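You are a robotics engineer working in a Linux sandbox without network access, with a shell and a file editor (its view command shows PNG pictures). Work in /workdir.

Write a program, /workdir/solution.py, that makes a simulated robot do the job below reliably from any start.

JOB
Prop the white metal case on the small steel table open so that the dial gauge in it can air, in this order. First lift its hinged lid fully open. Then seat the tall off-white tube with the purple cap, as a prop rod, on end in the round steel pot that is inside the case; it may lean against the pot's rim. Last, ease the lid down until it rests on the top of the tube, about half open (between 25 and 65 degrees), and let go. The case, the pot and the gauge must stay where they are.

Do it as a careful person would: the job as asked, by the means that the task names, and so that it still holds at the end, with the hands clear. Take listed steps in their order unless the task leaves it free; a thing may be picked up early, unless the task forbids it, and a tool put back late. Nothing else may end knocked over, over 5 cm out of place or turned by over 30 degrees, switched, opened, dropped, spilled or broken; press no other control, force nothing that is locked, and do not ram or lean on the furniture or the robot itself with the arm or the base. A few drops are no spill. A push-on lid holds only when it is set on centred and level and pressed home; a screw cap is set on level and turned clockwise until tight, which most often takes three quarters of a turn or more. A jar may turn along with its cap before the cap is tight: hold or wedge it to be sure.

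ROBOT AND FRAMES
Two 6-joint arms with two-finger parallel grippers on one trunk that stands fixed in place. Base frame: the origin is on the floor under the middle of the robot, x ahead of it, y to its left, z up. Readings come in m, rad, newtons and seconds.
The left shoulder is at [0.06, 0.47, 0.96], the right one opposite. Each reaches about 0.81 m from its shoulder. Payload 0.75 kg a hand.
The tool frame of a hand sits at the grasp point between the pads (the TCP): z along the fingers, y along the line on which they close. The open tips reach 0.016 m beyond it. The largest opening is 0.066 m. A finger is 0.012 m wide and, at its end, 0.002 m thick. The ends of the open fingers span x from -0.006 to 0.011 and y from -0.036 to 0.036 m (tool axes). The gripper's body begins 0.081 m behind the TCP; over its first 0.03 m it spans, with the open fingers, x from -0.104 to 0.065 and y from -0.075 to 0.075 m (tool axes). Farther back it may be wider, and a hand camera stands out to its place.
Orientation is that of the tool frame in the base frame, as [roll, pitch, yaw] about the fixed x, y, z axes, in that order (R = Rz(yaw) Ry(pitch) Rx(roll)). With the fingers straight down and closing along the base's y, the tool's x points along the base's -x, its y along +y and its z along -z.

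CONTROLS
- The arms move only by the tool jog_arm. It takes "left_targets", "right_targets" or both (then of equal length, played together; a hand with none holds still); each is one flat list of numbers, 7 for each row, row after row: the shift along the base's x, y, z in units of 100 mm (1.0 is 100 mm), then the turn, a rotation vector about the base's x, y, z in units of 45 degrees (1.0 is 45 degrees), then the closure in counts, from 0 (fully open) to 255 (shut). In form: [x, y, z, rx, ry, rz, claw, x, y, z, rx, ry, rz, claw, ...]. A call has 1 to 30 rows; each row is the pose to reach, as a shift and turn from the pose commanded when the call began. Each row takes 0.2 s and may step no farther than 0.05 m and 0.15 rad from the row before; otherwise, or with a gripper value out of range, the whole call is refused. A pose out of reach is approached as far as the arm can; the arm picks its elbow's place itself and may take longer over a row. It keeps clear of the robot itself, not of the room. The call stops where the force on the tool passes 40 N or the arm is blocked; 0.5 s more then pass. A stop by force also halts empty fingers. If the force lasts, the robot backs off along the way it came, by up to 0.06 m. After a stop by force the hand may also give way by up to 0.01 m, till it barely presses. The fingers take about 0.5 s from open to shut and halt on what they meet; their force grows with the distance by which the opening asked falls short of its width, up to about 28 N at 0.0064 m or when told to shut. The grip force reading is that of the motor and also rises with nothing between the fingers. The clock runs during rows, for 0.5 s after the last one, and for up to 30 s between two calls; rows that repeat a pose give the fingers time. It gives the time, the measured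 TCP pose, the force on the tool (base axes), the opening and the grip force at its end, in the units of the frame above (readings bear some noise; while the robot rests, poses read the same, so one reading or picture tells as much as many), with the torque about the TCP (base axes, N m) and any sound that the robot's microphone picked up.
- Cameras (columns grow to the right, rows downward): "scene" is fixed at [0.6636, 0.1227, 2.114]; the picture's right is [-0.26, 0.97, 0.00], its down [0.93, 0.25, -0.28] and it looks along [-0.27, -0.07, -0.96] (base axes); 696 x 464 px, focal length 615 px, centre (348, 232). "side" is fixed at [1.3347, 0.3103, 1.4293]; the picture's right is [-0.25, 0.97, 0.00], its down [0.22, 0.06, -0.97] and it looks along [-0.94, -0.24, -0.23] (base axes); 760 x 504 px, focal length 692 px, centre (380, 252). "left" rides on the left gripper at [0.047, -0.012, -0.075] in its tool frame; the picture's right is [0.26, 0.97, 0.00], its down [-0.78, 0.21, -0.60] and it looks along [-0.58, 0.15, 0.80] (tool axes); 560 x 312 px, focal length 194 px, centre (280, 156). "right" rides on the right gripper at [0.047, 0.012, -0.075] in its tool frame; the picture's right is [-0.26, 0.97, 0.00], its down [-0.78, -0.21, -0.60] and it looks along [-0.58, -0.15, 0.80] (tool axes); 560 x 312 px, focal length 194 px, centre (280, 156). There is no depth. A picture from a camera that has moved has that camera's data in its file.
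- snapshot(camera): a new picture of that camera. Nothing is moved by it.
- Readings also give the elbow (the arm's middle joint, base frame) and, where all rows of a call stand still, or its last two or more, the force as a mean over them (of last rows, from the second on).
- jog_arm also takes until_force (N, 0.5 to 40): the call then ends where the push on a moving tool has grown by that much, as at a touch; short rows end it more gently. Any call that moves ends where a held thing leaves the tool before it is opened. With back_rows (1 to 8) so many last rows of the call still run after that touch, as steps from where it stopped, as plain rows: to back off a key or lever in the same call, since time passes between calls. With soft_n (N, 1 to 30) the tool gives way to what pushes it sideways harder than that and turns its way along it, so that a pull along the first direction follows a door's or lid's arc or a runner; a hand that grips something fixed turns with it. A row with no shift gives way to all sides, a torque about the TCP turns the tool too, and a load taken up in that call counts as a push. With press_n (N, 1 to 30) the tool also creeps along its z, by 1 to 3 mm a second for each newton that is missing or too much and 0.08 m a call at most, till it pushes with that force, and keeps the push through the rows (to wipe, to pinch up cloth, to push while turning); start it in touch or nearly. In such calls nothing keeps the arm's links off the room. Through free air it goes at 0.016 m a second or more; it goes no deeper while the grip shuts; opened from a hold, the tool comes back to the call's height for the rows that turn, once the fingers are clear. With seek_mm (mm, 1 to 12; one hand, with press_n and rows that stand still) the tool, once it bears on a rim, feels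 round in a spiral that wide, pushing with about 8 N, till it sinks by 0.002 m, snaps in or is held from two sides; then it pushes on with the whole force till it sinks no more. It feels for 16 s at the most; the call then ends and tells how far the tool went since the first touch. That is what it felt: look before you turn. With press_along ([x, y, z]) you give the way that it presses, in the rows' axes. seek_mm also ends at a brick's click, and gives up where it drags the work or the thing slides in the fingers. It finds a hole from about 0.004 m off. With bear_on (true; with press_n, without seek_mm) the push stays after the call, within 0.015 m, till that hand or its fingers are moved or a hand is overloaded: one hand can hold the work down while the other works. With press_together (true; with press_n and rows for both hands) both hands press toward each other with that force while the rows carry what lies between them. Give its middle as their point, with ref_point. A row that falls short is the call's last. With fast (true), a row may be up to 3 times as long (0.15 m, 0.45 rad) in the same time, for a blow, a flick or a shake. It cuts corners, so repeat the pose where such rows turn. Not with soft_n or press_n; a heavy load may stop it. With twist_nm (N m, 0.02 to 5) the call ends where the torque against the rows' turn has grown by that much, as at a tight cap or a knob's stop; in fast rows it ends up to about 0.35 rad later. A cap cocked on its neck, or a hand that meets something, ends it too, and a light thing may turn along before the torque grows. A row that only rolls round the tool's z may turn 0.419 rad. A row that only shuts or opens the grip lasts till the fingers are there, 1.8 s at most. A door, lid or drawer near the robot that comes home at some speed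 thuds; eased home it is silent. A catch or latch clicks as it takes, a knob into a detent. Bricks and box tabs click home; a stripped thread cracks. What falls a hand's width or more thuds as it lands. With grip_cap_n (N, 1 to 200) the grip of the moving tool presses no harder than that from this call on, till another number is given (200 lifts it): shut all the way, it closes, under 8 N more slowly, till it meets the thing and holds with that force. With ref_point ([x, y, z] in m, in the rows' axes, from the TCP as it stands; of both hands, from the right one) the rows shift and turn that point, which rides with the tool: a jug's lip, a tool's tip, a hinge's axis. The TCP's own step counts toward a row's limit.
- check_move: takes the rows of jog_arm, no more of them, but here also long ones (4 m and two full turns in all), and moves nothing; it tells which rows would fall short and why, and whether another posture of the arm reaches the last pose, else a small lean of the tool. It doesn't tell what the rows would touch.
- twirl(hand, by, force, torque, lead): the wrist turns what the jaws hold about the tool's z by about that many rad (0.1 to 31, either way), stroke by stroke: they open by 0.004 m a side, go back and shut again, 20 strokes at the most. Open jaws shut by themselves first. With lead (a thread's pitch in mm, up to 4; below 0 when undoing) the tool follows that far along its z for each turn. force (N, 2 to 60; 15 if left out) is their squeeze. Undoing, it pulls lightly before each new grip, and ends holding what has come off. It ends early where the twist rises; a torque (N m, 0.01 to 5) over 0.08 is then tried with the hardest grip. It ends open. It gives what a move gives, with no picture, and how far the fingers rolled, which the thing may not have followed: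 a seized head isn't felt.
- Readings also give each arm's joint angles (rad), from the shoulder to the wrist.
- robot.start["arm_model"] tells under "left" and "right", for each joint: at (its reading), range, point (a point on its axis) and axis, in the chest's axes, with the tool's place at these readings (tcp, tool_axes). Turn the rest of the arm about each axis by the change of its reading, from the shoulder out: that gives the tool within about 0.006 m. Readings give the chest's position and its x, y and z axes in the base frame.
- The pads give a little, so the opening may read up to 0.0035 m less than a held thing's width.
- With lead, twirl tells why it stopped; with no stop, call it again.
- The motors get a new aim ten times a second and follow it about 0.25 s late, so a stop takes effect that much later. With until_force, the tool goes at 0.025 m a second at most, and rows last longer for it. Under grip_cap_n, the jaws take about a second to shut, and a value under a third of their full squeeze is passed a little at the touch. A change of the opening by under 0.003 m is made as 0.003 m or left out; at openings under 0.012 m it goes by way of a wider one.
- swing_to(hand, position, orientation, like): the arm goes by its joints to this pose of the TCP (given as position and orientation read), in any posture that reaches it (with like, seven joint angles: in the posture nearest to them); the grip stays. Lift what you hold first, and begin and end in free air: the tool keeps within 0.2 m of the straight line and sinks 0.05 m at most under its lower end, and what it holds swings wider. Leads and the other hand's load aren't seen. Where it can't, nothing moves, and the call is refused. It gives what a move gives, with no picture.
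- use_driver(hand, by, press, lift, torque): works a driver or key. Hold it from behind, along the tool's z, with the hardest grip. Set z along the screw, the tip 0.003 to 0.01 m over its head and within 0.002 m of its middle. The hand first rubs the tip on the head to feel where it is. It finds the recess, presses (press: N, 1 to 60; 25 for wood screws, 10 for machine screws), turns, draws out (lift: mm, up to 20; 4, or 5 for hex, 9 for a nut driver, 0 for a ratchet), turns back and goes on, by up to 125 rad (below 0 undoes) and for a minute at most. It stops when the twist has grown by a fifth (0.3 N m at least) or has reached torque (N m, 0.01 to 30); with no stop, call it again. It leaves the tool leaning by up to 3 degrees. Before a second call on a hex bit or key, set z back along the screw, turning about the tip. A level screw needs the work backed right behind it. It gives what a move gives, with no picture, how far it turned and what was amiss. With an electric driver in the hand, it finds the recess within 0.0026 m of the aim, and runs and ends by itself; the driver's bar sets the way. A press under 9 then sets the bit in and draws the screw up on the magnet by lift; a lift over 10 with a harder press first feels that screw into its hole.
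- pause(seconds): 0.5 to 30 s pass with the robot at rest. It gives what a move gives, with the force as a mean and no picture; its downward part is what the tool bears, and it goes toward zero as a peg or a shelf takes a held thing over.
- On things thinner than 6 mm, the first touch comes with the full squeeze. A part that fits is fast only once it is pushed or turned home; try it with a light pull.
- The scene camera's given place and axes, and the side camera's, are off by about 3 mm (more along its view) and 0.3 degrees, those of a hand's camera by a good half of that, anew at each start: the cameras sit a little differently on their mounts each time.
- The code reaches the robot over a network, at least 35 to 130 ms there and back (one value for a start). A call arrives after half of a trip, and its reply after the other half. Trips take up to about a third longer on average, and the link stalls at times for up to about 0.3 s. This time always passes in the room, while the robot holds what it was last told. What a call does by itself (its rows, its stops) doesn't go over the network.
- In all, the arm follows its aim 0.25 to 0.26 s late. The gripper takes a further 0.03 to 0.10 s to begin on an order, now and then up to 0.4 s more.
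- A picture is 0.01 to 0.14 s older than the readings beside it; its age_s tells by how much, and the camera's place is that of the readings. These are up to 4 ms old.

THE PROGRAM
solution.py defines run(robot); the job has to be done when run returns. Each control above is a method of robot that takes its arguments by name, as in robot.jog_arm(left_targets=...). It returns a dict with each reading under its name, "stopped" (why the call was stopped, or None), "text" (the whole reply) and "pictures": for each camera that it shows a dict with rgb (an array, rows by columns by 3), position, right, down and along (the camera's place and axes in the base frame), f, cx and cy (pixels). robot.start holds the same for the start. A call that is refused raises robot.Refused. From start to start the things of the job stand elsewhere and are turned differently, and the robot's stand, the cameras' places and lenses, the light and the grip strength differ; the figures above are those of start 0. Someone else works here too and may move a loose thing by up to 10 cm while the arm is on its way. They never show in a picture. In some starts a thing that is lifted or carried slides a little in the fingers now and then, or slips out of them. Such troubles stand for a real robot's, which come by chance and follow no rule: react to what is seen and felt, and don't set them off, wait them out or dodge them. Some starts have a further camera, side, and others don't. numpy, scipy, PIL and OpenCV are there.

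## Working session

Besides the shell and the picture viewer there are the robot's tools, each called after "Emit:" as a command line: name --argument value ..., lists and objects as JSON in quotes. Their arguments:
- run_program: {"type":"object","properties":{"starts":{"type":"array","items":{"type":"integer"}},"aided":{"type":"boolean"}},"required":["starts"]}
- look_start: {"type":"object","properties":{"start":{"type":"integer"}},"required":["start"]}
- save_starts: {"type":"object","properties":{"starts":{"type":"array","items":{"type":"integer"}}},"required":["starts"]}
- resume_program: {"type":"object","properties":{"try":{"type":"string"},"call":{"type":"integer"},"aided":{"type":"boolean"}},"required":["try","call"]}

Start 0 reads:
time: 0.0
left_position: [0.3002, 0.4701, 1.158]
left_orientation: [3.14, -0.007, -3.14]
left_force: [1.0, 1.2, -0.1]
left_wrist_torque: [0.04, -0.05, -0.03]
left_finger_gap: 0.066
left_gripper_force: 0.1
left_joint angles: [0.0, -0.337, 0.0, 1.587, -0.002, 1.901, 0.002]
left_elbow: [0.017, 0.47, 1.2628]
right_position: [0.3004, -0.4699, 1.1582]
right_orientation: [-3.14, -0.007, 3.14]
right_force: [-0.5, -0.1, 0.5]
right_wrist_torque: [-0.01, -0.04, 0.01]
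right_finger_gap: 0.066
right_gripper_force: 0.1
right_joint angles: [0.002, -0.337, 0.0, 1.585, -0.002, 1.901, 0.002]
right_elbow: [0.0169, -0.47, 1.263]
chest position: [0.0001, -0.0001, 0.9599]
chest axes: [[1.0, 0.0, 0.0], [0.0, 1.0, 0.0], [0.0, 0.0, 1.0]]
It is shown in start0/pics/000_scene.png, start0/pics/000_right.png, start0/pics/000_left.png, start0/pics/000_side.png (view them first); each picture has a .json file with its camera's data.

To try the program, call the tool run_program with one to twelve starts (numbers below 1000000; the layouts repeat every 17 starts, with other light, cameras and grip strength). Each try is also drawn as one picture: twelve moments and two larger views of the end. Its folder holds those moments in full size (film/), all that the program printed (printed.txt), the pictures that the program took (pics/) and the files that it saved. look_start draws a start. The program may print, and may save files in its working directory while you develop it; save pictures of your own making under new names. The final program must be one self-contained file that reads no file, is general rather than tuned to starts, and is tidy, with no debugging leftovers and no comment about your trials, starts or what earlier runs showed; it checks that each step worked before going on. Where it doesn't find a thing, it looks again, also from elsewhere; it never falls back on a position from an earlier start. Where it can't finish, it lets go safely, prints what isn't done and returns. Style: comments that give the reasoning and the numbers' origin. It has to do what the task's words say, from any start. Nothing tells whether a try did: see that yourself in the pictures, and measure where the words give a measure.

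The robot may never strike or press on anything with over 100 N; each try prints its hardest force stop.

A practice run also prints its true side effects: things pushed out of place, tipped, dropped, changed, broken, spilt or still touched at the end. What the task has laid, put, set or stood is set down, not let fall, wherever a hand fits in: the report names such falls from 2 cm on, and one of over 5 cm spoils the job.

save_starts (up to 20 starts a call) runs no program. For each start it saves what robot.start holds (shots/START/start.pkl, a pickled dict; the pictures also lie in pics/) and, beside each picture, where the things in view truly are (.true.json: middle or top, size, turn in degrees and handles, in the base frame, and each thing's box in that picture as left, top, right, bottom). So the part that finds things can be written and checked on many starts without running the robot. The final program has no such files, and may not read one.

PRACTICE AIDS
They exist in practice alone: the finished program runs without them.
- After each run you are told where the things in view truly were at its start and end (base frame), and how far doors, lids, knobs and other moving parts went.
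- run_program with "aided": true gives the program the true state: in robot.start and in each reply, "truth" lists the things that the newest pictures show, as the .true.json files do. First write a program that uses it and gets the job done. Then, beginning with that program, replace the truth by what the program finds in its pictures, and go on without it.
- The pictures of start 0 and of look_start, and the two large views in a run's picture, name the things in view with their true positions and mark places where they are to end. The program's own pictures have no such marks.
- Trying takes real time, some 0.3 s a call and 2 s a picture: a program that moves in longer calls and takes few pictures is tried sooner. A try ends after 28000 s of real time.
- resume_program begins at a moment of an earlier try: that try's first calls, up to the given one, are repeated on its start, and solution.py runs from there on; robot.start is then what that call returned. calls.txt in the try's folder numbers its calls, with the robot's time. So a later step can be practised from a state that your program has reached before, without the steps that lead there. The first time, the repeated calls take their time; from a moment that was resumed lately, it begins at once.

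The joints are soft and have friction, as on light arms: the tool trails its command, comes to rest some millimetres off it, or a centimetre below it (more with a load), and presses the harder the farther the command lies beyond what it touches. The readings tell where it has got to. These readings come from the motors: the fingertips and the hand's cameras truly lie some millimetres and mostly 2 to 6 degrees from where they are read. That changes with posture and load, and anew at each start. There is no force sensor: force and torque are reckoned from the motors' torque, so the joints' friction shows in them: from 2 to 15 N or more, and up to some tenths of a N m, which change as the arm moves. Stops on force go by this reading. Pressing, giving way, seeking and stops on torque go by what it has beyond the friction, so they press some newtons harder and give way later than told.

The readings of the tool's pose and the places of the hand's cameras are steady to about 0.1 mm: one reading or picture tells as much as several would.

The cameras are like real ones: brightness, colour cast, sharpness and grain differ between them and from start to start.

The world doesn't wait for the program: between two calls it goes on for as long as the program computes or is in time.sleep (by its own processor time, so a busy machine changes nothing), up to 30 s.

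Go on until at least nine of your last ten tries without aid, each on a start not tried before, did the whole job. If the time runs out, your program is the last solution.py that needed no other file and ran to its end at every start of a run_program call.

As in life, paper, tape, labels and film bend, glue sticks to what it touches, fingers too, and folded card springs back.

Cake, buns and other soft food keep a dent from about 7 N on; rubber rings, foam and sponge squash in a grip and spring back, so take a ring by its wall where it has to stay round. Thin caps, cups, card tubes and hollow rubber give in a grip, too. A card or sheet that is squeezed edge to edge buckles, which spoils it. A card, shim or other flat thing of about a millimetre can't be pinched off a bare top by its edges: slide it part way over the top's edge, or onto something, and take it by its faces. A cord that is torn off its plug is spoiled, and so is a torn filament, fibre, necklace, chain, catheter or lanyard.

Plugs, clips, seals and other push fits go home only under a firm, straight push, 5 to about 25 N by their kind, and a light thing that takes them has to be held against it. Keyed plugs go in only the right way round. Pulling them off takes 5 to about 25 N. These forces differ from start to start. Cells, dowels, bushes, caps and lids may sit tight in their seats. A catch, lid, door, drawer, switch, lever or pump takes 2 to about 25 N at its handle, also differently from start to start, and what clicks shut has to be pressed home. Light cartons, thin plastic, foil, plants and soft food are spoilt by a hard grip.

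```bash
cd /workdir; ls -laR . | head -50; for f in start0/pics/*.json; do echo $f; cat $f; echo; done; nproc; free -g; python3 -c "import numpy, scipy, cv2, PIL; print(numpy.__version__, scipy.__version__, cv2.__version__, PIL.__version__)"; pip list 2>/dev/null
```

```text
.:
total 16
drwxr-xr-x  4 agent agent 4096 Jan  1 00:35 .
drwxr-xr-x 22 root  root  4096 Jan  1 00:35 ..
drwxr-xr-x  2 agent agent 4096 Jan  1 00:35 pics
drwxr-xr-x  3 agent agent 4096 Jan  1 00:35 start0

./pics:
total 8
drwxr-xr-x 2 agent agent 4096 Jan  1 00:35 .
drwxr-xr-x 4 agent agent 4096 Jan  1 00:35 ..

./start0:
total 12
drwxr-xr-x 3 agent agent 4096 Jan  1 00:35 .
drwxr-xr-x 4 agent agent 4096 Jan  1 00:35 ..
drwxr-xr-x 2 agent agent 4096 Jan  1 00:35 pics

./start0/pics:
total 1416
drwxr-xr-x 2 agent agent   4096 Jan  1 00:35 .
drwxr-xr-x 3 agent agent   4096 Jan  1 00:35 ..
-rw-r--r-- 1 agent agent    196 Jan  1  1970 000_left.json
-rw-r--r-- 1 agent agent 210665 Jan  1  1970 000_left.png
-rw-r--r-- 1 agent agent    199 Jan  1  1970 000_right.json
-rw-r--r-- 1 agent agent 217541 Jan  1  1970 000_right.png
-rw-r--r-- 1 agent agent    196 Jan  1  1970 000_scene.json
-rw-r--r-- 1 agent agent 432309 Jan  1  1970 000_scene.png
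-rw-r--r-- 1 agent agent    198 Jan  1  1970 000_side.json
-rw-r--r-- 1 agent agent 556150 Jan  1  1970 000_side.png
start0/pics/000_left.json
{"position": [0.2543, 0.4579, 1.2335], "right": [-0.2583, 0.966, 0.0044], "down": [0.7788, 0.2055, 0.5927], "along": [0.5716, 0.1566, -0.8054], "f": 193.9, "cx": 280.0, "cy": 156.0, "age_s": 0.04}
start0/pics/000_right.json
{"position": [0.2543, -0.4568, 1.233], "right": [0.2579, 0.9662, -0.001], "down": [0.7782, -0.2071, 0.5929], "along": [0.5726, -0.1536, -0.8053], "f": 193.9, "cx": 280.0, "cy": 156.0, "age_s": 0.043}
start0/pics/000_scene.json
{"position": [0.6636, 0.1227, 2.114], "right": [-0.2566, 0.9665, 0.0], "down": [0.9287, 0.2465, -0.2769], "along": [-0.2676, -0.071, -0.9609], "f": 615.1, "cx": 348.0, "cy": 232.0, "age_s": 0.056}
start0/pics/000_side.json
{"position": [1.3347, 0.3103, 1.4293], "right": [-0.2454, 0.9694, 0.0], "down": [0.2235, 0.0566, -0.9731], "along": [-0.9433, -0.2388, -0.2306], "f": 692.4, "cx": 380.0, "cy": 252.0, "age_s": 0.049}
2
               total        used        free      shared  buff/cache   available
Mem:               3           0           3           0           0           3
Swap:              0           0           0
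2.3.5 1.16.1 4.12.0 12.3.0
```

View /workdir/start0/pics/000_scene.png

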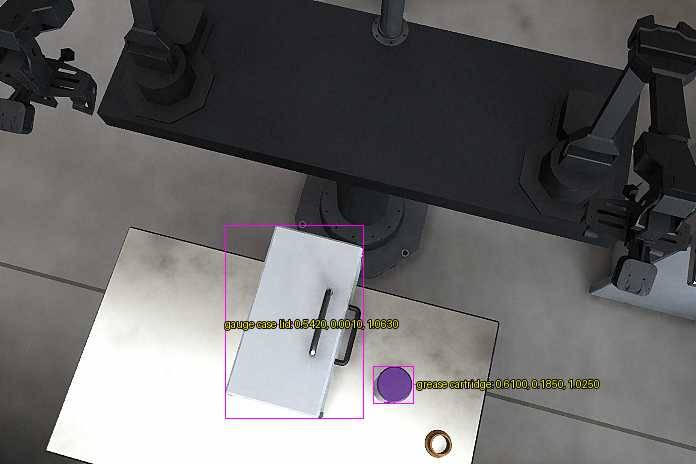

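View /workdir/start0/pics/000_side.png

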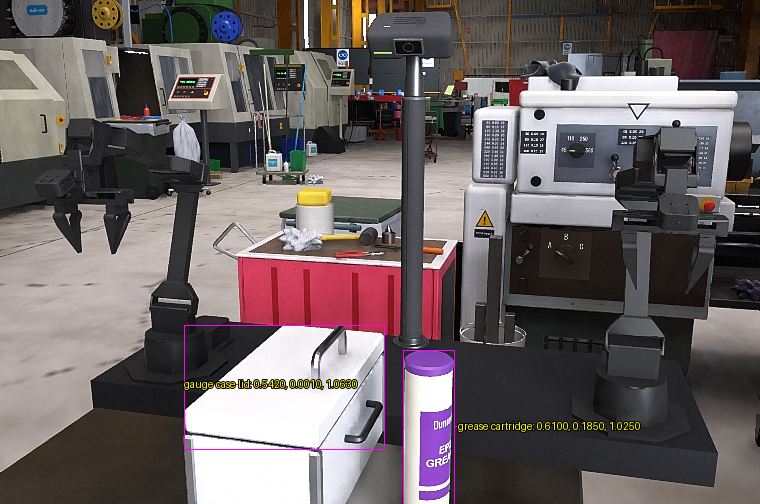

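View /workdir/start0/pics/000_left.png

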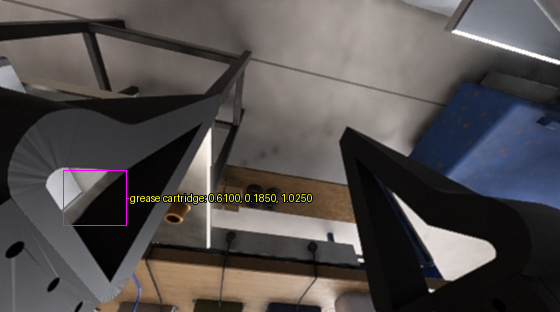

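View /workdir/start0/pics/000_right.png

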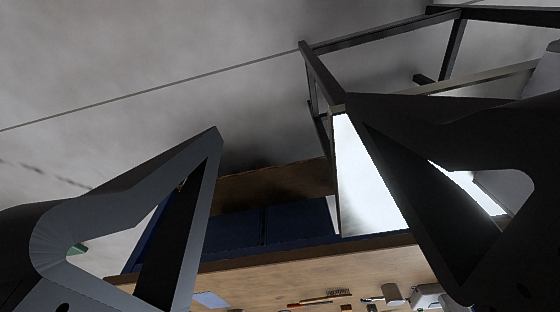

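Emit:
save_starts --starts '[0,1,2,3,4,5,6,7,8,9,10,11,12,13,14,15,16]'

```text
shots/0: start.pkl, pics/000_scene.true.json, pics/000_right.true.json, pics/000_left.true.json, pics/000_side.true.json
shots/1: start.pkl, pics/000_scene.true.json, pics/000_right.true.json, pics/000_left.true.json, pics/000_side.true.json
shots/2: start.pkl, pics/000_scene.true.json, pics/000_right.true.json, pics/000_left.true.json, pics/000_side.true.json
shots/3: start.pkl, pics/000_scene.true.json, pics/000_right.true.json, pics/000_left.true.json, pics/000_side.true.json
shots/4: start.pkl, pics/000_scene.true.json, pics/000_right.true.json, pics/000_left.true.json, pics/000_side.true.json
shots/5: start.pkl, pics/000_scene.true.json, pics/000_right.true.json, pics/000_left.true.json, pics/000_side.true.json
shots/6: start.pkl, pics/000_scene.true.json, pics/000_right.true.json, pics/000_left.true.json, pics/000_side.true.json
shots/7: start.pkl, pics/000_scene.true.json, pics/000_right.true.json, pics/000_left.true.json, pics/000_side.true.json
shots/8: start.pkl, pics/000_scene.true.json, pics/000_right.true.json, pics/000_left.true.json, pics/000_side.true.json
shots/9: start.pkl, pics/000_scene.true.json, pics/000_right.true.json, pics/000_left.true.json, pics/000_side.true.json
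shots/10: start.pkl, pics/000_scene.true.json, pics/000_right.true.json, pics/000_left.true.json, pics/000_side.true.json
shots/11: start.pkl, pics/000_scene.true.json, pics/000_right.true.json, pics/000_left.true.json, pics/000_side.true.json
shots/12: start.pkl, pics/000_scene.true.json, pics/000_right.true.json, pics/000_left.true.json, pics/000_side.true.json
shots/13: start.pkl, pics/000_scene.true.json, pics/000_right.true.json, pics/000_left.true.json, pics/000_side.true.json
shots/14: start.pkl, pics/000_scene.true.json, pics/000_right.true.json, pics/000_left.true.json, pics/000_side.true.json
shots/15: start.pkl, pics/000_scene.true.json, pics/000_right.true.json, pics/000_left.true.json, pics/000_side.true.json
shots/16: start.pkl, pics/000_scene.true.json, pics/000_right.true.json, pics/000_left.true.json, pics/000_side.true.json
```

```bash
cd /workdir; ls shots/0 shots/0/pics; cat shots/0/pics/000_scene.true.json; echo; cat shots/0/pics/000_side.true.json; echo; python3 -c "
import pickle, pprint
s=pickle.load(open('shots/0/start.pkl','rb'))
for k,v in s.items():
    if k=='pictures':
        for c,p in v.items(): print(c,{a:(b if a!='rgb' else b.shape) for a,b in p.items()})
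    else: print(k); pprint.pprint(v)
"
```

```text
shots/0:
pics
start.pkl

shots/0/pics:
000_left.json
000_left.png
000_left.true.json
000_right.json
000_right.png
000_right.true.json
000_scene.json
000_scene.png
000_scene.true.json
000_side.json
000_side.png
000_side.true.json
{"time_s": 0.0, "things": [{"name": "gauge case lid", "centre": [0.542, 0.001, 1.063], "handles": [[0.542, 0.045, 1.115]], "moves": "turns", "axis": [1.0, 0.0, 0.0], "pivot": [0.542, -0.08, 1.077], "now": -0.0, "shut_open": [0.0, 100.0], "box": [225, 225, 363, 418]}, {"name": "grease cartridge", "centre": [0.61, 0.185, 1.025], "size": [0.052, 0.052, 0.21], "yaw": 156.0, "tilt": 0, "foot_top_z": [0.92, 1.13], "box": [373, 366, 413, 403]}]}
{"time_s": 0.0, "things": [{"name": "gauge case lid", "centre": [0.542, 0.001, 1.063], "handles": [[0.542, 0.045, 1.115]], "moves": "turns", "axis": [1.0, 0.0, 0.0], "pivot": [0.542, -0.08, 1.077], "now": -0.0, "shut_open": [0.0, 100.0], "box": [184, 325, 384, 449]}, {"name": "grease cartridge", "centre": [0.61, 0.185, 1.025], "size": [0.052, 0.052, 0.21], "yaw": 156.0, "tilt": 0, "foot_top_z": [0.92, 1.13], "box": [403, 350, 454, 504]}]}
stopped
None
text
('time: 0.0\n'
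 'left_position: [0.3002, 0.4701, 1.158]\n'
 'left_orientation: [3.14, -0.007, -3.14]\n'
 'left_force: [1.0, 1.2, -0.1]\n'
 'left_wrist_torque: [0.04, -0.05, -0.03]\n'
 'left_finger_gap: 0.066\n'
 'left_gripper_force: 0.1\n'
 'left_joint angles: [0.0, -0.337, 0.0, 1.587, -0.002, 1.901, 0.002]\n'
 'left_elbow: [0.017, 0.47, 1.2628]\n'
 'right_position: [0.3004, -0.4699, 1.1582]\n'
 'right_orientation: [-3.14, -0.007, 3.14]\n'
 'right_force: [-0.5, -0.1, 0.5]\n'
 'right_wrist_torque: [-0.01, -0.04, 0.01]\n'
 'right_finger_gap: 0.066\n'
 'right_gripper_force: 0.1\n'
 'right_joint angles: [0.002, -0.337, 0.0, 1.585, -0.002, 1.901, 0.002]\n'
 'right_elbow: [0.0169, -0.47, 1.263]\n'
 'chest position: [0.0001, -0.0001, 0.9599]\n'
 'chest axes: [[1.0, 0.0, 0.0], [0.0, 1.0, 0.0], [0.0, 0.0, 1.0]]')
time
0.0
left_position
[0.3002, 0.4701, 1.158]
left_orientation
[3.14, -0.007, -3.14]
left_force
[1.0, 1.2, -0.1]
left_wrist_torque
[0.04, -0.05, -0.03]
left_finger_gap
0.066
left_gripper_force
0.1
left_joint angles
[0.0, -0.337, 0.0, 1.587, -0.002, 1.901, 0.002]
left_elbow
[0.017, 0.47, 1.2628]
right_position
[0.3004, -0.4699, 1.1582]
right_orientation
[-3.14, -0.007, 3.14]
right_force
[-0.5, -0.1, 0.5]
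right_wrist_torque
[-0.01, -0.04, 0.01]
right_finger_gap
0.066
right_gripper_force
0.1
right_joint angles
[0.002, -0.337, 0.0, 1.585, -0.002, 1.901, 0.002]
right_elbow
[0.0169, -0.47, 1.263]
chest position
[0.0001, -0.0001, 0.9599]
chest axes
[[1.0, 0.0, 0.0], [0.0, 1.0, 0.0], [0.0, 0.0, 1.0]]
scene {'position': array([0.6636, 0.1227, 2.114 ]), 'right': array([-0.2566,  0.9665,  0.    ]), 'down': array([ 0.9287,  0.2465, -0.2769]), 'along': array([-0.2676, -0.071 , -0.9609]), 'f': 615.1, 'cx': 348.0, 'cy': 232.0, 'age_s': 0.056, 'rgb': (464, 696, 3)}
right {'position': array([ 0.2543, -0.4568,  1.233 ]), 'right': array([ 0.2579,  0.9662, -0.001 ]), 'down': array([ 0.7782, -0.2071,  0.5929]), 'along': array([ 0.5726, -0.1536, -0.8053]), 'f': 193.9, 'cx': 280.0, 'cy': 156.0, 'age_s': 0.043, 'rgb': (312, 560, 3)}
left {'position': array([0.2543, 0.4579, 1.2335]), 'right': array([-0.2583,  0.966 ,  0.0044]), 'down': array([0.7788, 0.2055, 0.5927]), 'along': array([ 0.5716,  0.1566, -0.8054]), 'f': 193.9, 'cx': 280.0, 'cy': 156.0, 'age_s': 0.04, 'rgb': (312, 560, 3)}
side {'position': array([1.3347, 0.3103, 1.4293]), 'right': array([-0.2454,  0.9694,  0.    ]), 'down': array([ 0.2235,  0.0566, -0.9731]), 'along': array([-0.9433, -0.2388, -0.2306]), 'f': 692.4, 'cx': 380.0, 'cy': 252.0, 'age_s': 0.049, 'rgb': (504, 760, 3)}
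arm_model
{'left': {'at': [0.00087, -0.33685, 0.0, 1.58616, -0.00157, 1.90049, 0.00175],
          'axis': [[0.0, 0.0, -1.0],
                   [0.0008, 1.0, 0.0],
                   [0.0, 0.0, 0.0],
                   [0.0008, 1.0, 0.0],
                   [-0.9488, 0.0008, -0.3159],
                   [0.0003, 1.0, 0.0015],
                   [0.0082, -0.0015, 1.0]],
          'point': [[0.06, 0.47, -0.048],
                    [0.06, 0.47, 0.0],
                    [0.06, 0.47, 0.0],
                    [0.017, 0.47, 0.3028],
                    [0.2068, 0.4699, 0.366],
                    [0.3017, 0.4698, 0.3976],
                    [0.3008, 0.47, 0.2929]],
          'range': [[-3.05433, 3.05433],
                    [-1.81514, 1.22173],
                    [0.0, 0.0],
                    [0.03491, 3.10669],
                    [-3.05433, 3.05433],
                    [-1.8326, 2.19911],
                    [-3.05433, 3.05433]],
          'slides': [False, False, False, False, False, False, False],
          'tcp': [0.3001, 0.4701, 0.1979],
          'tool_axes': [[-1.0, -0.0022, 0.0074],
                        [-0.0022, 1.0, 0.0015],
                        [-0.0074, 0.0015, -1.0]]},
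 'right': {'at': [0.00105, -0.3365, 0.0, 1.58493, -0.00157, 1.90049, 0.00175],
           'axis': [[0.0, 0.0, 1.0],
                    [-0.001, 1.0, 0.0],
                    [0.0, 0.0, 0.0],
                    [-0.001, 1.0, 0.0],
                    [0.9485, 0.0009, 0.3168],
                    [-0.0005, 1.0, -0.0015],
                    [-0.0073, -0.0015, -1.0]],
           'point': [[0.06, -0.47, -0.0481],
                     [0.06, -0.47, 0.0],
                     [0.06, -0.47, 0.0],
                     [0.0171, -0.47, 0.3028],
                     [0.2068, -0.4699, 0.3662],
                     [0.3017, -0.4698, 0.3979],
                     [0.3009, -0.4699, 0.2931]],
           'range': [[-3.05433, 3.05433],
                     [-1.81514, 1.22173],
                     [0.0, 0.0],
                     [0.03491, 3.10669],
                     [-3.05433, 3.05433],
                     [-1.8326, 2.19911],
                     [-3.05433, 3.05433]],
           'slides': [False, False, False, False, False, False, False],
           'tcp': [0.3003, -0.4701, 0.1981],
           'tool_axes': [[-1.0, 0.0022, 0.0065],
                         [0.0021, 1.0, -0.0016],
                         [-0.0065, -0.0015, -1.0]]}}
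```

```bash
cd /workdir; python3 -c "
import json,pickle
for i in range(17):
    s=pickle.load(open(f'shots/{i}/start.pkl','rb'))
    print(i, list(s['pictures'].keys()), s['chest position'], s['left_position'], s['pictures']['scene']['position'], s['pictures']['scene']['f'],s['pictures']['scene']['rgb'].shape)
    t=json.load(open(f'shots/{i}/pics/000_scene.true.json'))
    print('   ',json.dumps(t))
"
```

```text
0 ['scene', 'right', 'left', 'side'] [0.0001, -0.0001, 0.9599] [0.3002, 0.4701, 1.158] [0.6636 0.1227 2.114 ] 615.1 (464, 696, 3)
    {"time_s": 0.0, "things": [{"name": "gauge case lid", "centre": [0.542, 0.001, 1.063], "handles": [[0.542, 0.045, 1.115]], "moves": "turns", "axis": [1.0, 0.0, 0.0], "pivot": [0.542, -0.08, 1.077], "now": -0.0, "shut_open": [0.0, 100.0], "box": [225, 225, 363, 418]}, {"name": "grease cartridge", "centre": [0.61, 0.185, 1.025], "size": [0.052, 0.052, 0.21], "yaw": 156.0, "tilt": 0, "foot_top_z": [0.92, 1.13], "box": [373, 366, 413, 403]}]}
1 ['scene', 'right', 'left', 'side'] [0.0001, -0.0, 0.9601] [0.3006, 0.4704, 1.1575] [0.4741 0.0654 2.1175] 637.4 (464, 696, 3)
    {"time_s": 0.0, "things": [{"name": "gauge case lid", "centre": [0.507, 0.001, 1.063], "handles": [[0.507, 0.045, 1.115]], "moves": "turns", "axis": [1.0, 0.0, 0.0], "pivot": [0.507, -0.08, 1.077], "now": -0.0, "shut_open": [0.0, 100.0], "box": [208, 207, 397, 411]}, {"name": "grease cartridge", "centre": [0.511, 0.197, 1.025], "size": [0.052, 0.052, 0.21], "yaw": -75.0, "tilt": 0, "foot_top_z": [0.92, 1.13], "box": [376, 362, 419, 409]}, {"name": "bronze bush", "centre": [0.647, 0.3, 0.94], "size": [0.04, 0.04, 0.04], "yaw": 90.0, "tilt": 0, "foot_top_z": [0.92, 0.96], "box": [379, 459, 399, 464]}]}
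2 ['scene', 'right', 'left', 'side'] [-0.0001, 0.0001, 0.96] [0.3004, 0.4704, 1.1576] [ 0.4681 -0.3248  2.0354] 637.4 (464, 696, 3)
    {"time_s": 0.0, "things": [{"name": "gauge case lid", "centre": [0.46, 0.002, 1.063], "handles": [[0.46, 0.046, 1.115]], "moves": "turns", "axis": [1.0, 0.0, 0.0], "pivot": [0.46, -0.079, 1.077], "now": -0.0, "shut_open": [0.0, 100.0], "box": [331, 234, 546, 406]}, {"name": "grease cartridge", "centre": [0.356, 0.18, 1.025], "size": [0.052, 0.052, 0.21], "yaw": -7.0, "tilt": 0, "foot_top_z": [0.92, 1.13], "box": [401, 166, 445, 246]}, {"name": "bronze bush", "centre": [0.6, 0.301, 0.94], "size": [0.04, 0.04, 0.04], "yaw": 90.0, "tilt": 0, "foot_top_z": [0.92, 0.96], "box": [544, 216, 574, 246]}]}
3 ['scene', 'right', 'left', 'side'] [0.0, -0.0, 0.9599] [0.3004, 0.4696, 1.1578] [0.6693 0.1034 2.0355] 580.4 (464, 696, 3)
    {"time_s": 0.0, "things": [{"name": "gauge case lid", "centre": [0.405, 0.001, 1.063], "handles": [[0.405, 0.045, 1.115]], "moves": "turns", "axis": [1.0, 0.0, 0.0], "pivot": [0.405, -0.08, 1.077], "now": -0.0, "shut_open": [0.0, 100.0], "box": [255, 242, 387, 431]}, {"name": "grease cartridge", "centre": [0.436, 0.303, 1.025], "size": [0.052, 0.052, 0.21], "yaw": -171.0, "tilt": 0, "foot_top_z": [0.92, 1.13], "box": [468, 360, 528, 416]}, {"name": "bronze bush", "centre": [0.545, 0.3, 0.94], "size": [0.04, 0.04, 0.04], "yaw": 90.0, "tilt": 0, "foot_top_z": [0.92, 0.96], "box": [459, 447, 489, 464]}]}
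4 ['scene', 'right', 'left', 'side'] [-0.0, -0.0, 0.9602] [0.3001, 0.4701, 1.1584] [0.1313 0.1908 2.0854] 482.4 (464, 696, 3)
    {"time_s": 0.0, "things": [{"name": "gauge case lid", "centre": [0.46, -0.098, 1.063], "handles": [[0.46, -0.054, 1.115]], "moves": "turns", "axis": [1.0, 0.0, 0.0], "pivot": [0.46, -0.179, 1.077], "now": -0.0, "shut_open": [0.0, 100.0], "box": [223, 138, 370, 260]}, {"name": "grease cartridge", "centre": [0.322, 0.174, 1.025], "size": [0.052, 0.052, 0.21], "yaw": 31.0, "tilt": 0, "foot_top_z": [0.92, 1.13], "box": [256, 313, 295, 350]}, {"name": "gauge case", "centre": [0.46, -0.086, 0.982], "size": [0.3, 0.185, 0.125], "yaw": -180.0, "tilt": 0, "foot_top_z": [0.92, 1.045], "box": [225, 194, 371, 275]}, {"name": "oil pot", "centre": [0.39, -0.079, 0.966], "size": [0.098, 0.093, 0.08], "yaw": 90.0, "tilt": 0, "foot_top_z": [0.926, 1.006]}]}
5 ['scene', 'right', 'left', 'side'] [0.0001, -0.0001, 0.9601] [0.3004, 0.4696, 1.1581] [ 0.6584 -0.2142  2.0841] 637.4 (464, 696, 3)
    {"time_s": 0.0, "things": [{"name": "gauge case lid", "centre": [0.56, -0.051, 1.063], "handles": [[0.56, -0.007, 1.115]], "moves": "turns", "axis": [1.0, 0.0, 0.0], "pivot": [0.56, -0.132, 1.077], "now": -0.0, "shut_open": [0.0, 100.0], "box": [326, 262, 506, 464]}, {"name": "grease cartridge", "centre": [0.551, 0.2, 1.025], "size": [0.052, 0.052, 0.21], "yaw": 99.0, "tilt": 0, "foot_top_z": [0.92, 1.13], "box": [507, 262, 573, 325]}]}
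6 ['scene', 'right', 'left', 'side'] [-0.0, 0.0001, 0.9599] [0.3002, 0.4697, 1.1584] [ 0.0821 -0.0087  2.0723] 637.4 (464, 696, 3)
    {"time_s": 0.0, "things": [{"name": "gauge case lid", "centre": [0.51, 0.018, 1.063], "handles": [[0.51, 0.062, 1.115]], "moves": "turns", "axis": [1.0, 0.0, 0.0], "pivot": [0.51, -0.063, 1.077], "now": -0.0, "shut_open": [0.0, 100.0], "box": [354, 135, 503, 322]}, {"name": "grease cartridge", "centre": [0.502, 0.176, 1.025], "size": [0.052, 0.052, 0.21], "yaw": -46.0, "tilt": 0, "foot_top_z": [0.92, 1.13], "box": [326, 162, 360, 237]}, {"name": "bronze bush", "centre": [0.65, 0.317, 0.94], "size": [0.04, 0.04, 0.04], "yaw": 90.0, "tilt": 0, "foot_top_z": [0.92, 0.96], "box": [296, 120, 321, 149]}]}
7 ['scene', 'right', 'left', 'side'] [-0.0001, -0.0, 0.9601] [0.3003, 0.4699, 1.1583] [0.3282 0.1714 2.1032] 569.3 (464, 696, 3)
    {"time_s": 0.0, "things": [{"name": "gauge case lid", "centre": [0.46, -0.127, 1.063], "handles": [[0.46, -0.083, 1.115]], "moves": "turns", "axis": [1.0, 0.0, 0.0], "pivot": [0.46, -0.208, 1.077], "now": -0.0, "shut_open": [0.0, 100.0], "box": [206, 174, 370, 264]}, {"name": "grease cartridge", "centre": [0.464, 0.177, 1.025], "size": [0.052, 0.052, 0.21], "yaw": 101.0, "tilt": 0, "foot_top_z": [0.92, 1.13], "box": [253, 366, 297, 401]}, {"name": "gauge case", "centre": [0.46, -0.115, 0.982], "size": [0.3, 0.185, 0.125], "yaw": -180.0, "tilt": 0, "foot_top_z": [0.92, 1.045], "box": [208, 189, 370, 279]}]}
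8 ['scene', 'right', 'left', 'side'] [-0.0001, -0.0001, 0.9599] [0.3002, 0.47, 1.158] [0.31   0.1384 2.1058] 637.4 (464, 696, 3)
    {"time_s": 0.0, "things": [{"name": "gauge case lid", "centre": [0.46, -0.027, 1.063], "handles": [[0.46, 0.017, 1.115]], "moves": "turns", "axis": [1.0, 0.0, 0.0], "pivot": [0.46, -0.108, 1.077], "now": -0.0, "shut_open": [0.0, 100.0], "box": [153, 196, 341, 305]}, {"name": "grease cartridge", "centre": [0.347, 0.152, 1.025], "size": [0.052, 0.052, 0.21], "yaw": 1.0, "tilt": 0, "foot_top_z": [0.92, 1.13], "box": [302, 338, 340, 376]}, {"name": "bronze bush", "centre": [0.6, 0.272, 0.94], "size": [0.04, 0.04, 0.04], "yaw": 90.0, "tilt": 0, "foot_top_z": [0.92, 0.96], "box": [171, 419, 202, 449]}]}
9 ['scene', 'right', 'left', 'side'] [-0.0001, -0.0, 0.9603] [0.3006, 0.4704, 1.1574] [0.3876 0.1903 2.1017] 637.4 (464, 696, 3)
    {"time_s": 0.0, "things": [{"name": "gauge case lid", "centre": [0.505, -0.049, 1.063], "handles": [[0.505, -0.005, 1.115]], "moves": "turns", "axis": [1.0, 0.0, 0.0], "pivot": [0.505, -0.13, 1.077], "now": -0.0, "shut_open": [0.0, 100.0], "box": [187, 206, 370, 304]}, {"name": "grease cartridge", "centre": [0.499, 0.129, 1.025], "size": [0.052, 0.052, 0.21], "yaw": -176.0, "tilt": 0, "foot_top_z": [0.92, 1.13], "box": [259, 342, 305, 383]}]}
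10 ['scene', 'right', 'left', 'side'] [-0.0, -0.0, 0.96] [0.3005, 0.4698, 1.1578] [0.6461 0.0463 2.0672] 578.1 (464, 696, 3)
    {"time_s": 0.0, "things": [{"name": "gauge case lid", "centre": [0.51, 0.045, 1.063], "handles": [[0.51, 0.089, 1.115]], "moves": "turns", "axis": [1.0, 0.0, 0.0], "pivot": [0.51, -0.036, 1.077], "now": -0.0, "shut_open": [0.0, 100.0], "box": [293, 265, 404, 453]}, {"name": "grease cartridge", "centre": [0.437, 0.287, 1.025], "size": [0.052, 0.052, 0.21], "yaw": -120.0, "tilt": 0, "foot_top_z": [0.92, 1.13], "box": [463, 302, 521, 353]}, {"name": "bronze bush", "centre": [0.65, 0.344, 0.94], "size": [0.04, 0.04, 0.04], "yaw": 90.0, "tilt": 0, "foot_top_z": [0.92, 0.96], "box": [491, 444, 522, 464]}]}
11 ['scene', 'right', 'left', 'side'] [0.0001, 0.0, 0.9601] [0.3003, 0.4701, 1.1582] [ 0.4554 -0.077   2.1139] 637.4 (464, 696, 3)
    {"time_s": 0.0, "things": [{"name": "gauge case lid", "centre": [0.46, -0.014, 1.063], "handles": [[0.46, 0.03, 1.115]], "moves": "turns", "axis": [1.0, 0.0, 0.0], "pivot": [0.46, -0.095, 1.077], "now": -0.0, "shut_open": [0.0, 100.0], "box": [289, 194, 477, 397]}, {"name": "grease cartridge", "centre": [0.526, 0.171, 1.025], "size": [0.052, 0.052, 0.21], "yaw": 19.0, "tilt": 0, "foot_top_z": [0.92, 1.13], "box": [463, 234, 522, 277]}, {"name": "bronze bush", "centre": [0.6, 0.285, 0.94], "size": [0.04, 0.04, 0.04], "yaw": 90.0, "tilt": 0, "foot_top_z": [0.92, 0.96], "box": [535, 243, 566, 270]}]}
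12 ['scene', 'right', 'left', 'side'] [-0.0001, 0.0, 0.96] [0.3002, 0.4698, 1.1583] [-0.0429 -0.7147  1.6583] 505.8 (464, 696, 3)
    {"time_s": 0.0, "things": [{"name": "gauge case lid", "centre": [0.491, 0.101, 1.063], "handles": [[0.491, 0.145, 1.115]], "moves": "turns", "axis": [1.0, 0.0, 0.0], "pivot": [0.491, 0.02, 1.077], "now": -0.0, "shut_open": [0.0, 100.0], "box": [303, 182, 453, 259]}, {"name": "grease cartridge", "centre": [0.373, 0.346, 1.025], "size": [0.052, 0.052, 0.21], "yaw": 101.0, "tilt": 0, "foot_top_z": [0.92, 1.13], "box": [273, 156, 300, 238]}, {"name": "bronze bush", "centre": [0.631, 0.4, 0.94], "size": [0.04, 0.04, 0.04], "yaw": 90.0, "tilt": 0, "foot_top_z": [0.92, 0.96], "box": [354, 186, 370, 200]}]}
13 ['scene', 'right', 'left', 'side'] [0.0001, 0.0, 0.9599] [0.3002, 0.4698, 1.1579] [0.696  0.1186 2.0557] 600.1 (464, 696, 3)
    {"time_s": 0.0, "things": [{"name": "gauge case lid", "centre": [0.46, -0.103, 1.063], "handles": [[0.46, -0.059, 1.115]], "moves": "turns", "axis": [1.0, 0.0, 0.0], "pivot": [0.46, -0.184, 1.077], "now": -0.0, "shut_open": [0.0, 100.0], "box": [175, 236, 320, 429]}, {"name": "grease cartridge", "centre": [0.502, 0.12, 1.025], "size": [0.052, 0.052, 0.21], "yaw": 30.0, "tilt": 0, "foot_top_z": [0.92, 1.13], "box": [359, 356, 397, 413]}, {"name": "gauge case", "centre": [0.46, -0.091, 0.982], "size": [0.3, 0.185, 0.125], "yaw": -180.0, "tilt": 0, "foot_top_z": [0.92, 1.045], "box": [178, 260, 324, 440]}, {"name": "oil pot", "centre": [0.39, -0.084, 0.966], "size": [0.098, 0.093, 0.08], "yaw": 90.0, "tilt": 0, "foot_top_z": [0.926, 1.006]}]}
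14 ['scene', 'right', 'left', 'side'] [0.0, -0.0, 0.9601] [0.3006, 0.4698, 1.1583] [ 0.6883 -0.1401  2.0734] 609.6 (464, 696, 3)
    {"time_s": 0.0, "things": [{"name": "gauge case lid", "centre": [0.556, -0.049, 1.063], "handles": [[0.556, -0.005, 1.115]], "moves": "turns", "axis": [1.0, 0.0, 0.0], "pivot": [0.556, -0.13, 1.077], "now": -0.0, "shut_open": [0.0, 100.0], "box": [306, 256, 455, 463]}, {"name": "grease cartridge", "centre": [0.505, 0.141, 1.025], "size": [0.052, 0.052, 0.21], "yaw": -103.0, "tilt": 0, "foot_top_z": [0.92, 1.13], "box": [447, 266, 502, 325]}]}
15 ['scene', 'right', 'left', 'side'] [-0.0001, -0.0001, 0.9599] [0.3002, 0.4696, 1.1583] [ 0.6856 -0.0597  2.0863] 597.0 (464, 696, 3)
    {"time_s": 0.0, "things": [{"name": "gauge case lid", "centre": [0.51, -0.167, 1.063], "handles": [[0.51, -0.123, 1.115]], "moves": "turns", "axis": [1.0, 0.0, 0.0], "pivot": [0.51, -0.248, 1.077], "now": -0.0, "shut_open": [0.0, 100.0], "box": [220, 244, 330, 431]}, {"name": "grease cartridge", "centre": [0.535, -0.004, 1.025], "size": [0.052, 0.052, 0.21], "yaw": -64.0, "tilt": 0, "foot_top_z": [0.92, 1.13], "box": [354, 312, 389, 361]}, {"name": "oil pot", "centre": [0.44, -0.148, 0.966], "size": [0.098, 0.093, 0.08], "yaw": 90.0, "tilt": 0, "foot_top_z": [0.926, 1.006]}, {"name": "gauge case", "centre": [0.51, -0.155, 0.982], "size": [0.3, 0.185, 0.125], "yaw": -180.0, "tilt": 0, "foot_top_z": [0.92, 1.045], "box": [234, 248, 337, 433]}]}
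16 ['scene', 'right', 'left', 'side'] [0.0001, -0.0, 0.9599] [0.3003, 0.47, 1.158] [0.7684 0.0966 2.0788] 614.7 (464, 696, 3)
    {"time_s": 0.0, "things": [{"name": "gauge case lid", "centre": [0.543, 0.051, 1.063], "handles": [[0.543, 0.095, 1.115]], "moves": "turns", "axis": [1.0, 0.0, 0.0], "pivot": [0.543, -0.03, 1.077], "now": -0.0, "shut_open": [0.0, 100.0], "box": [275, 239, 402, 433]}, {"name": "grease cartridge", "centre": [0.577, 0.273, 1.025], "size": [0.052, 0.052, 0.21], "yaw": 116.0, "tilt": 0, "foot_top_z": [0.92, 1.13], "box": [444, 349, 500, 402]}]}
```

```bash
cd /workdir; mkdir -p dev; cat > dev/mont.py <<'E'
import sys,cv2,numpy as np
def mont(files,out,cols=3,scale=1.0,labels=None):
    ims=[cv2.imread(f) if isinstance(f,str) else f for f in files]
    h=max(i.shape[0] for i in ims); w=max(i.shape[1] for i in ims)
    rows=(len(ims)+cols-1)//cols
    M=np.zeros((rows*h,cols*w,3),np.uint8)
    for k,i in enumerate(ims):
        i=i.copy()
        lab=labels[k] if labels else (files[k][-28:] if isinstance(files[k],str) else str(k))
        cv2.putText(i,lab,(5,15),cv2.FONT_HERSHEY_SIMPLEX,0.5,(0,255,255),1)
        M[(k//cols)*h:(k//cols)*h+i.shape[0],(k%cols)*w:(k%cols)*w+i.shape[1]]=i
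    if scale!=1: M=cv2.resize(M,None,fx=scale,fy=scale,interpolation=cv2.INTER_AREA if scale<1 else cv2.INTER_CUBIC)
    cv2.imwrite(out,M)
if __name__=='__main__':
    mont(sys.argv[4:],sys.argv[1],int(sys.argv[2]),float(sys.argv[3]))
E
python3 dev/mont.py dev/m1.png 3 0.9 $(for i in 1 2 3 4 5 6 7 8 9; do echo shots/$i/pics/000_scene.png; done)
python3 dev/mont.py dev/m2.png 3 0.9 $(for i in 10 11 12 13 14 15 16 0; do echo shots/$i/pics/000_scene.png; done)
python3 dev/mont.py dev/m3.png 4 0.6 $(for i in 1 2 3 4 5 6 7 8 9 10 11 12 13 14 15 16; do echo shots/$i/pics/000_side.png; done)
python3 -c "
import json,pickle
names={}
for i in range(17):
    s=pickle.load(open(f'shots/{i}/start.pkl','rb'))
    print(i,s['pictures']['side']['position'], s['pictures']['side']['f'], s['pictures']['left']['f'])
    for c in ['scene','side','left','right']:
        t=json.load(open(f'shots/{i}/pics/000_{c}.true.json'))
        for th in t['things']:
            if th['name'] not in('gauge case lid','grease cartridge'): print('    ',c,th)
"
```

```text
0 [1.3347 0.3103 1.4293] 692.4 193.9
1 [1.2518 0.3235 1.3805] 691.0 193.9
     scene {'name': 'bronze bush', 'centre': [0.647, 0.3, 0.94], 'size': [0.04, 0.04, 0.04], 'yaw': 90.0, 'tilt': 0, 'foot_top_z': [0.92, 0.96], 'box': [379, 459, 399, 464]}
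     side {'name': 'bronze bush', 'centre': [0.647, 0.3, 0.94], 'size': [0.04, 0.04, 0.04], 'yaw': 90.0, 'tilt': 0, 'foot_top_z': [0.92, 0.96]}
     left {'name': 'bronze bush', 'centre': [0.647, 0.3, 0.94], 'size': [0.04, 0.04, 0.04], 'yaw': 90.0, 'tilt': 0, 'foot_top_z': [0.92, 0.96], 'box': [167, 184, 194, 210]}
     right {'name': 'bronze bush', 'centre': [0.647, 0.3, 0.94], 'size': [0.04, 0.04, 0.04], 'yaw': 90.0, 'tilt': 0, 'foot_top_z': [0.92, 0.96]}
2 [ 1.1207 -0.3554  1.3439] 616.2 193.9
     scene {'name': 'bronze bush', 'centre': [0.6, 0.301, 0.94], 'size': [0.04, 0.04, 0.04], 'yaw': 90.0, 'tilt': 0, 'foot_top_z': [0.92, 0.96], 'box': [544, 216, 574, 246]}
     side {'name': 'bronze bush', 'centre': [0.6, 0.301, 0.94], 'size': [0.04, 0.04, 0.04], 'yaw': 90.0, 'tilt': 0, 'foot_top_z': [0.92, 0.96]}
     left {'name': 'bronze bush', 'centre': [0.6, 0.301, 0.94], 'size': [0.04, 0.04, 0.04], 'yaw': 90.0, 'tilt': 0, 'foot_top_z': [0.92, 0.96], 'box': [171, 179, 188, 203]}
     right {'name': 'bronze bush', 'centre': [0.6, 0.301, 0.94], 'size': [0.04, 0.04, 0.04], 'yaw': 90.0, 'tilt': 0, 'foot_top_z': [0.92, 0.96]}
3 [ 0.7349 -0.757   1.5031] 692.4 193.9
     scene {'name': 'bronze bush', 'centre': [0.545, 0.3, 0.94], 'size': [0.04, 0.04, 0.04], 'yaw': 90.0, 'tilt': 0, 'foot_top_z': [0.92, 0.96], 'box': [459, 447, 489, 464]}
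     side {'name': 'bronze bush', 'centre': [0.545, 0.3, 0.94], 'size': [0.04, 0.04, 0.04], 'yaw': 90.0, 'tilt': 0, 'foot_top_z': [0.92, 0.96], 'box': [640, 361, 673, 397]}
     left {'name': 'bronze bush', 'centre': [0.545, 0.3, 0.94], 'size': [0.04, 0.04, 0.04], 'yaw': 90.0, 'tilt': 0, 'foot_top_z': [0.92, 0.96]}
     right {'name': 'bronze bush', 'centre': [0.545, 0.3, 0.94], 'size': [0.04, 0.04, 0.04], 'yaw': 90.0, 'tilt': 0, 'foot_top_z': [0.92, 0.96]}
4 [-0.4465 -0.5442  1.4089] 692.4 193.9
     scene {'name': 'gauge case', 'centre': [0.46, -0.086, 0.982], 'size': [0.3, 0.185, 0.125], 'yaw': -180.0, 'tilt': 0, 'foot_top_z': [0.92, 1.045], 'box': [225, 194, 371, 275]}
     scene {'name': 'oil pot', 'centre': [0.39, -0.079, 0.966], 'size': [0.098, 0.093, 0.08], 'yaw': 90.0, 'tilt': 0, 'foot_top_z': [0.926, 1.006]}
     side {'name': 'gauge case', 'centre': [0.46, -0.086, 0.982], 'size': [0.3, 0.185, 0.125], 'yaw': -180.0, 'tilt': 0, 'foot_top_z': [0.92, 1.045], 'box': [406, 369, 597, 504]}
     side {'name': 'oil pot', 'centre': [0.39, -0.079, 0.966], 'size': [0.098, 0.093, 0.08], 'yaw': 90.0, 'tilt': 0, 'foot_top_z': [0.926, 1.006], 'box': [447, 412, 507, 429]}
     left {'name': 'gauge case', 'centre': [0.46, -0.086, 0.982], 'size': [0.3, 0.185, 0.125], 'yaw': -180.0, 'tilt': 0, 'foot_top_z': [0.92, 1.045]}
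     left {'name': 'oil pot', 'centre': [0.39, -0.079, 0.966], 'size': [0.098, 0.093, 0.08], 'yaw': 90.0, 'tilt': 0, 'foot_top_z': [0.926, 1.006]}
     right {'name': 'gauge case', 'centre': [0.46, -0.086, 0.982], 'size': [0.3, 0.185, 0.125], 'yaw': -180.0, 'tilt': 0, 'foot_top_z': [0.92, 1.045], 'box': [445, 0, 560, 224]}
     right {'name': 'oil pot', 'centre': [0.39, -0.079, 0.966], 'size': [0.098, 0.093, 0.08], 'yaw': 90.0, 'tilt': 0, 'foot_top_z': [0.926, 1.006]}
5 [ 0.5112 -0.8696  1.5463] 648.4 193.9
6 [0.8013 1.179  1.4966] 692.4 193.9
     scene {'name': 'bronze bush', 'centre': [0.65, 0.317, 0.94], 'size': [0.04, 0.04, 0.04], 'yaw': 90.0, 'tilt': 0, 'foot_top_z': [0.92, 0.96], 'box': [296, 120, 321, 149]}
     side {'name': 'bronze bush', 'centre': [0.65, 0.317, 0.94], 'size': [0.04, 0.04, 0.04], 'yaw': 90.0, 'tilt': 0, 'foot_top_z': [0.92, 0.96], 'box': [215, 486, 246, 504]}
     left {'name': 'bronze bush', 'centre': [0.65, 0.317, 0.94], 'size': [0.04, 0.04, 0.04], 'yaw': 90.0, 'tilt': 0, 'foot_top_z': [0.92, 0.96], 'box': [163, 193, 174, 212]}
     right {'name': 'bronze bush', 'centre': [0.65, 0.317, 0.94], 'size': [0.04, 0.04, 0.04], 'yaw': 90.0, 'tilt': 0, 'foot_top_z': [0.92, 0.96]}
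7 [ 1.0424 -0.5458  1.493 ] 692.4 193.9
     scene {'name': 'gauge case', 'centre': [0.46, -0.115, 0.982], 'size': [0.3, 0.185, 0.125], 'yaw': -180.0, 'tilt': 0, 'foot_top_z': [0.92, 1.045], 'box': [208, 189, 370, 279]}
     side {'name': 'gauge case', 'centre': [0.46, -0.115, 0.982], 'size': [0.3, 0.185, 0.125], 'yaw': -180.0, 'tilt': 0, 'foot_top_z': [0.92, 1.045], 'box': [320, 395, 580, 504]}
     left {'name': 'gauge case', 'centre': [0.46, -0.115, 0.982], 'size': [0.3, 0.185, 0.125], 'yaw': -180.0, 'tilt': 0, 'foot_top_z': [0.92, 1.045]}
     right {'name': 'gauge case', 'centre': [0.46, -0.115, 0.982], 'size': [0.3, 0.185, 0.125], 'yaw': -180.0, 'tilt': 0, 'foot_top_z': [0.92, 1.045], 'box': [448, 0, 560, 207]}
8 [ 0.383  -0.8577  1.5242] 595.3 193.9
     scene {'name': 'bronze bush', 'centre': [0.6, 0.272, 0.94], 'size': [0.04, 0.04, 0.04], 'yaw': 90.0, 'tilt': 0, 'foot_top_z': [0.92, 0.96], 'box': [171, 419, 202, 449]}
     side {'name': 'bronze bush', 'centre': [0.6, 0.272, 0.94], 'size': [0.04, 0.04, 0.04], 'yaw': 90.0, 'tilt': 0, 'foot_top_z': [0.92, 0.96]}
     left {'name': 'bronze bush', 'centre': [0.6, 0.272, 0.94], 'size': [0.04, 0.04, 0.04], 'yaw': 90.0, 'tilt': 0, 'foot_top_z': [0.92, 0.96]}
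     right {'name': 'bronze bush', 'centre': [0.6, 0.272, 0.94], 'size': [0.04, 0.04, 0.04], 'yaw': 90.0, 'tilt': 0, 'foot_top_z': [0.92, 0.96]}
9 [0.7883 0.8056 1.4212] 692.4 193.9
10 [1.201  0.2914 1.4132] 650.1 193.9
     scene {'name': 'bronze bush', 'centre': [0.65, 0.344, 0.94], 'size': [0.04, 0.04, 0.04], 'yaw': 90.0, 'tilt': 0, 'foot_top_z': [0.92, 0.96], 'box': [491, 444, 522, 464]}
     side {'name': 'bronze bush', 'centre': [0.65, 0.344, 0.94], 'size': [0.04, 0.04, 0.04], 'yaw': 90.0, 'tilt': 0, 'foot_top_z': [0.92, 0.96]}
     left {'name': 'bronze bush', 'centre': [0.65, 0.344, 0.94], 'size': [0.04, 0.04, 0.04], 'yaw': 90.0, 'tilt': 0, 'foot_top_z': [0.92, 0.96], 'box': [165, 186, 191, 213]}
     right {'name': 'bronze bush', 'centre': [0.65, 0.344, 0.94], 'size': [0.04, 0.04, 0.04], 'yaw': 90.0, 'tilt': 0, 'foot_top_z': [0.92, 0.96]}
11 [ 0.9759 -1.0076  1.7108] 692.4 193.9
     scene {'name': 'bronze bush', 'centre': [0.6, 0.285, 0.94], 'size': [0.04, 0.04, 0.04], 'yaw': 90.0, 'tilt': 0, 'foot_top_z': [0.92, 0.96], 'box': [535, 243, 566, 270]}
     side {'name': 'bronze bush', 'centre': [0.6, 0.285, 0.94], 'size': [0.04, 0.04, 0.04], 'yaw': 90.0, 'tilt': 0, 'foot_top_z': [0.92, 0.96], 'box': [571, 328, 595, 355]}
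     left {'name': 'bronze bush', 'centre': [0.6, 0.285, 0.94], 'size': [0.04, 0.04, 0.04], 'yaw': 90.0, 'tilt': 0, 'foot_top_z': [0.92, 0.96]}
     right {'name': 'bronze bush', 'centre': [0.6, 0.285, 0.94], 'size': [0.04, 0.04, 0.04], 'yaw': 90.0, 'tilt': 0, 'foot_top_z': [0.92, 0.96]}
12 [ 1.4544 -0.2841  1.6846] 692.4 193.9
     scene {'name': 'bronze bush', 'centre': [0.631, 0.4, 0.94], 'size': [0.04, 0.04, 0.04], 'yaw': 90.0, 'tilt': 0, 'foot_top_z': [0.92, 0.96], 'box': [354, 186, 370, 200]}
     side {'name': 'bronze bush', 'centre': [0.631, 0.4, 0.94], 'size': [0.04, 0.04, 0.04], 'yaw': 90.0, 'tilt': 0, 'foot_top_z': [0.92, 0.96], 'box': [656, 433, 689, 469]}
     left {'name': 'bronze bush', 'centre': [0.631, 0.4, 0.94], 'size': [0.04, 0.04, 0.04], 'yaw': 90.0, 'tilt': 0, 'foot_top_z': [0.92, 0.96], 'box': [189, 193, 214, 220]}
     right {'name': 'bronze bush', 'centre': [0.631, 0.4, 0.94], 'size': [0.04, 0.04, 0.04], 'yaw': 90.0, 'tilt': 0, 'foot_top_z': [0.92, 0.96]}
13 [ 0.739  -0.8022  1.4861] 692.4 193.9
     scene {'name': 'gauge case', 'centre': [0.46, -0.091, 0.982], 'size': [0.3, 0.185, 0.125], 'yaw': -180.0, 'tilt': 0, 'foot_top_z': [0.92, 1.045], 'box': [178, 260, 324, 440]}
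     scene {'name': 'oil pot', 'centre': [0.39, -0.084, 0.966], 'size': [0.098, 0.093, 0.08], 'yaw': 90.0, 'tilt': 0, 'foot_top_z': [0.926, 1.006]}
     side {'name': 'gauge case', 'centre': [0.46, -0.091, 0.982], 'size': [0.3, 0.185, 0.125], 'yaw': -180.0, 'tilt': 0, 'foot_top_z': [0.92, 1.045], 'box': [355, 402, 640, 504]}
     side {'name': 'oil pot', 'centre': [0.39, -0.084, 0.966], 'size': [0.098, 0.093, 0.08], 'yaw': 90.0, 'tilt': 0, 'foot_top_z': [0.926, 1.006], 'box': [413, 420, 482, 444]}
     left {'name': 'gauge case', 'centre': [0.46, -0.091, 0.982], 'size': [0.3, 0.185, 0.125], 'yaw': -180.0, 'tilt': 0, 'foot_top_z': [0.92, 1.045]}
     left {'name': 'oil pot', 'centre': [0.39, -0.084, 0.966], 'size': [0.098, 0.093, 0.08], 'yaw': 90.0, 'tilt': 0, 'foot_top_z': [0.926, 1.006]}
     right {'name': 'gauge case', 'centre': [0.46, -0.091, 0.982], 'size': [0.3, 0.185, 0.125], 'yaw': -180.0, 'tilt': 0, 'foot_top_z': [0.92, 1.045], 'box': [474, 0, 560, 208]}
     right {'name': 'oil pot', 'centre': [0.39, -0.084, 0.966], 'size': [0.098, 0.093, 0.08], 'yaw': 90.0, 'tilt': 0, 'foot_top_z': [0.926, 1.006]}
14 [ 1.1186 -0.513   1.517 ] 692.4 193.9
15 [-0.2385 -0.5718  1.528 ] 692.4 193.9
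     scene {'name': 'oil pot', 'centre': [0.44, -0.148, 0.966], 'size': [0.098, 0.093, 0.08], 'yaw': 90.0, 'tilt': 0, 'foot_top_z': [0.926, 1.006]}
     scene {'name': 'gauge case', 'centre': [0.51, -0.155, 0.982], 'size': [0.3, 0.185, 0.125], 'yaw': -180.0, 'tilt': 0, 'foot_top_z': [0.92, 1.045], 'box': [234, 248, 337, 433]}
     side {'name': 'oil pot', 'centre': [0.44, -0.148, 0.966], 'size': [0.098, 0.093, 0.08], 'yaw': 90.0, 'tilt': 0, 'foot_top_z': [0.926, 1.006], 'box': [410, 396, 478, 426]}
     side {'name': 'gauge case', 'centre': [0.51, -0.155, 0.982], 'size': [0.3, 0.185, 0.125], 'yaw': -180.0, 'tilt': 0, 'foot_top_z': [0.92, 1.045], 'box': [373, 334, 588, 500]}
     left {'name': 'oil pot', 'centre': [0.44, -0.148, 0.966], 'size': [0.098, 0.093, 0.08], 'yaw': 90.0, 'tilt': 0, 'foot_top_z': [0.926, 1.006]}
     left {'name': 'gauge case', 'centre': [0.51, -0.155, 0.982], 'size': [0.3, 0.185, 0.125], 'yaw': -180.0, 'tilt': 0, 'foot_top_z': [0.92, 1.045]}
     right {'name': 'oil pot', 'centre': [0.44, -0.148, 0.966], 'size': [0.098, 0.093, 0.08], 'yaw': 90.0, 'tilt': 0, 'foot_top_z': [0.926, 1.006], 'box': [497, 73, 512, 107]}
     right {'name': 'gauge case', 'centre': [0.51, -0.155, 0.982], 'size': [0.3, 0.185, 0.125], 'yaw': -180.0, 'tilt': 0, 'foot_top_z': [0.92, 1.045], 'box': [418, 3, 560, 192]}
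16 [ 0.9634 -0.7151  1.5439] 692.4 193.9
```

View /workdir/dev/m1.png

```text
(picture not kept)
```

View /workdir/dev/m2.png

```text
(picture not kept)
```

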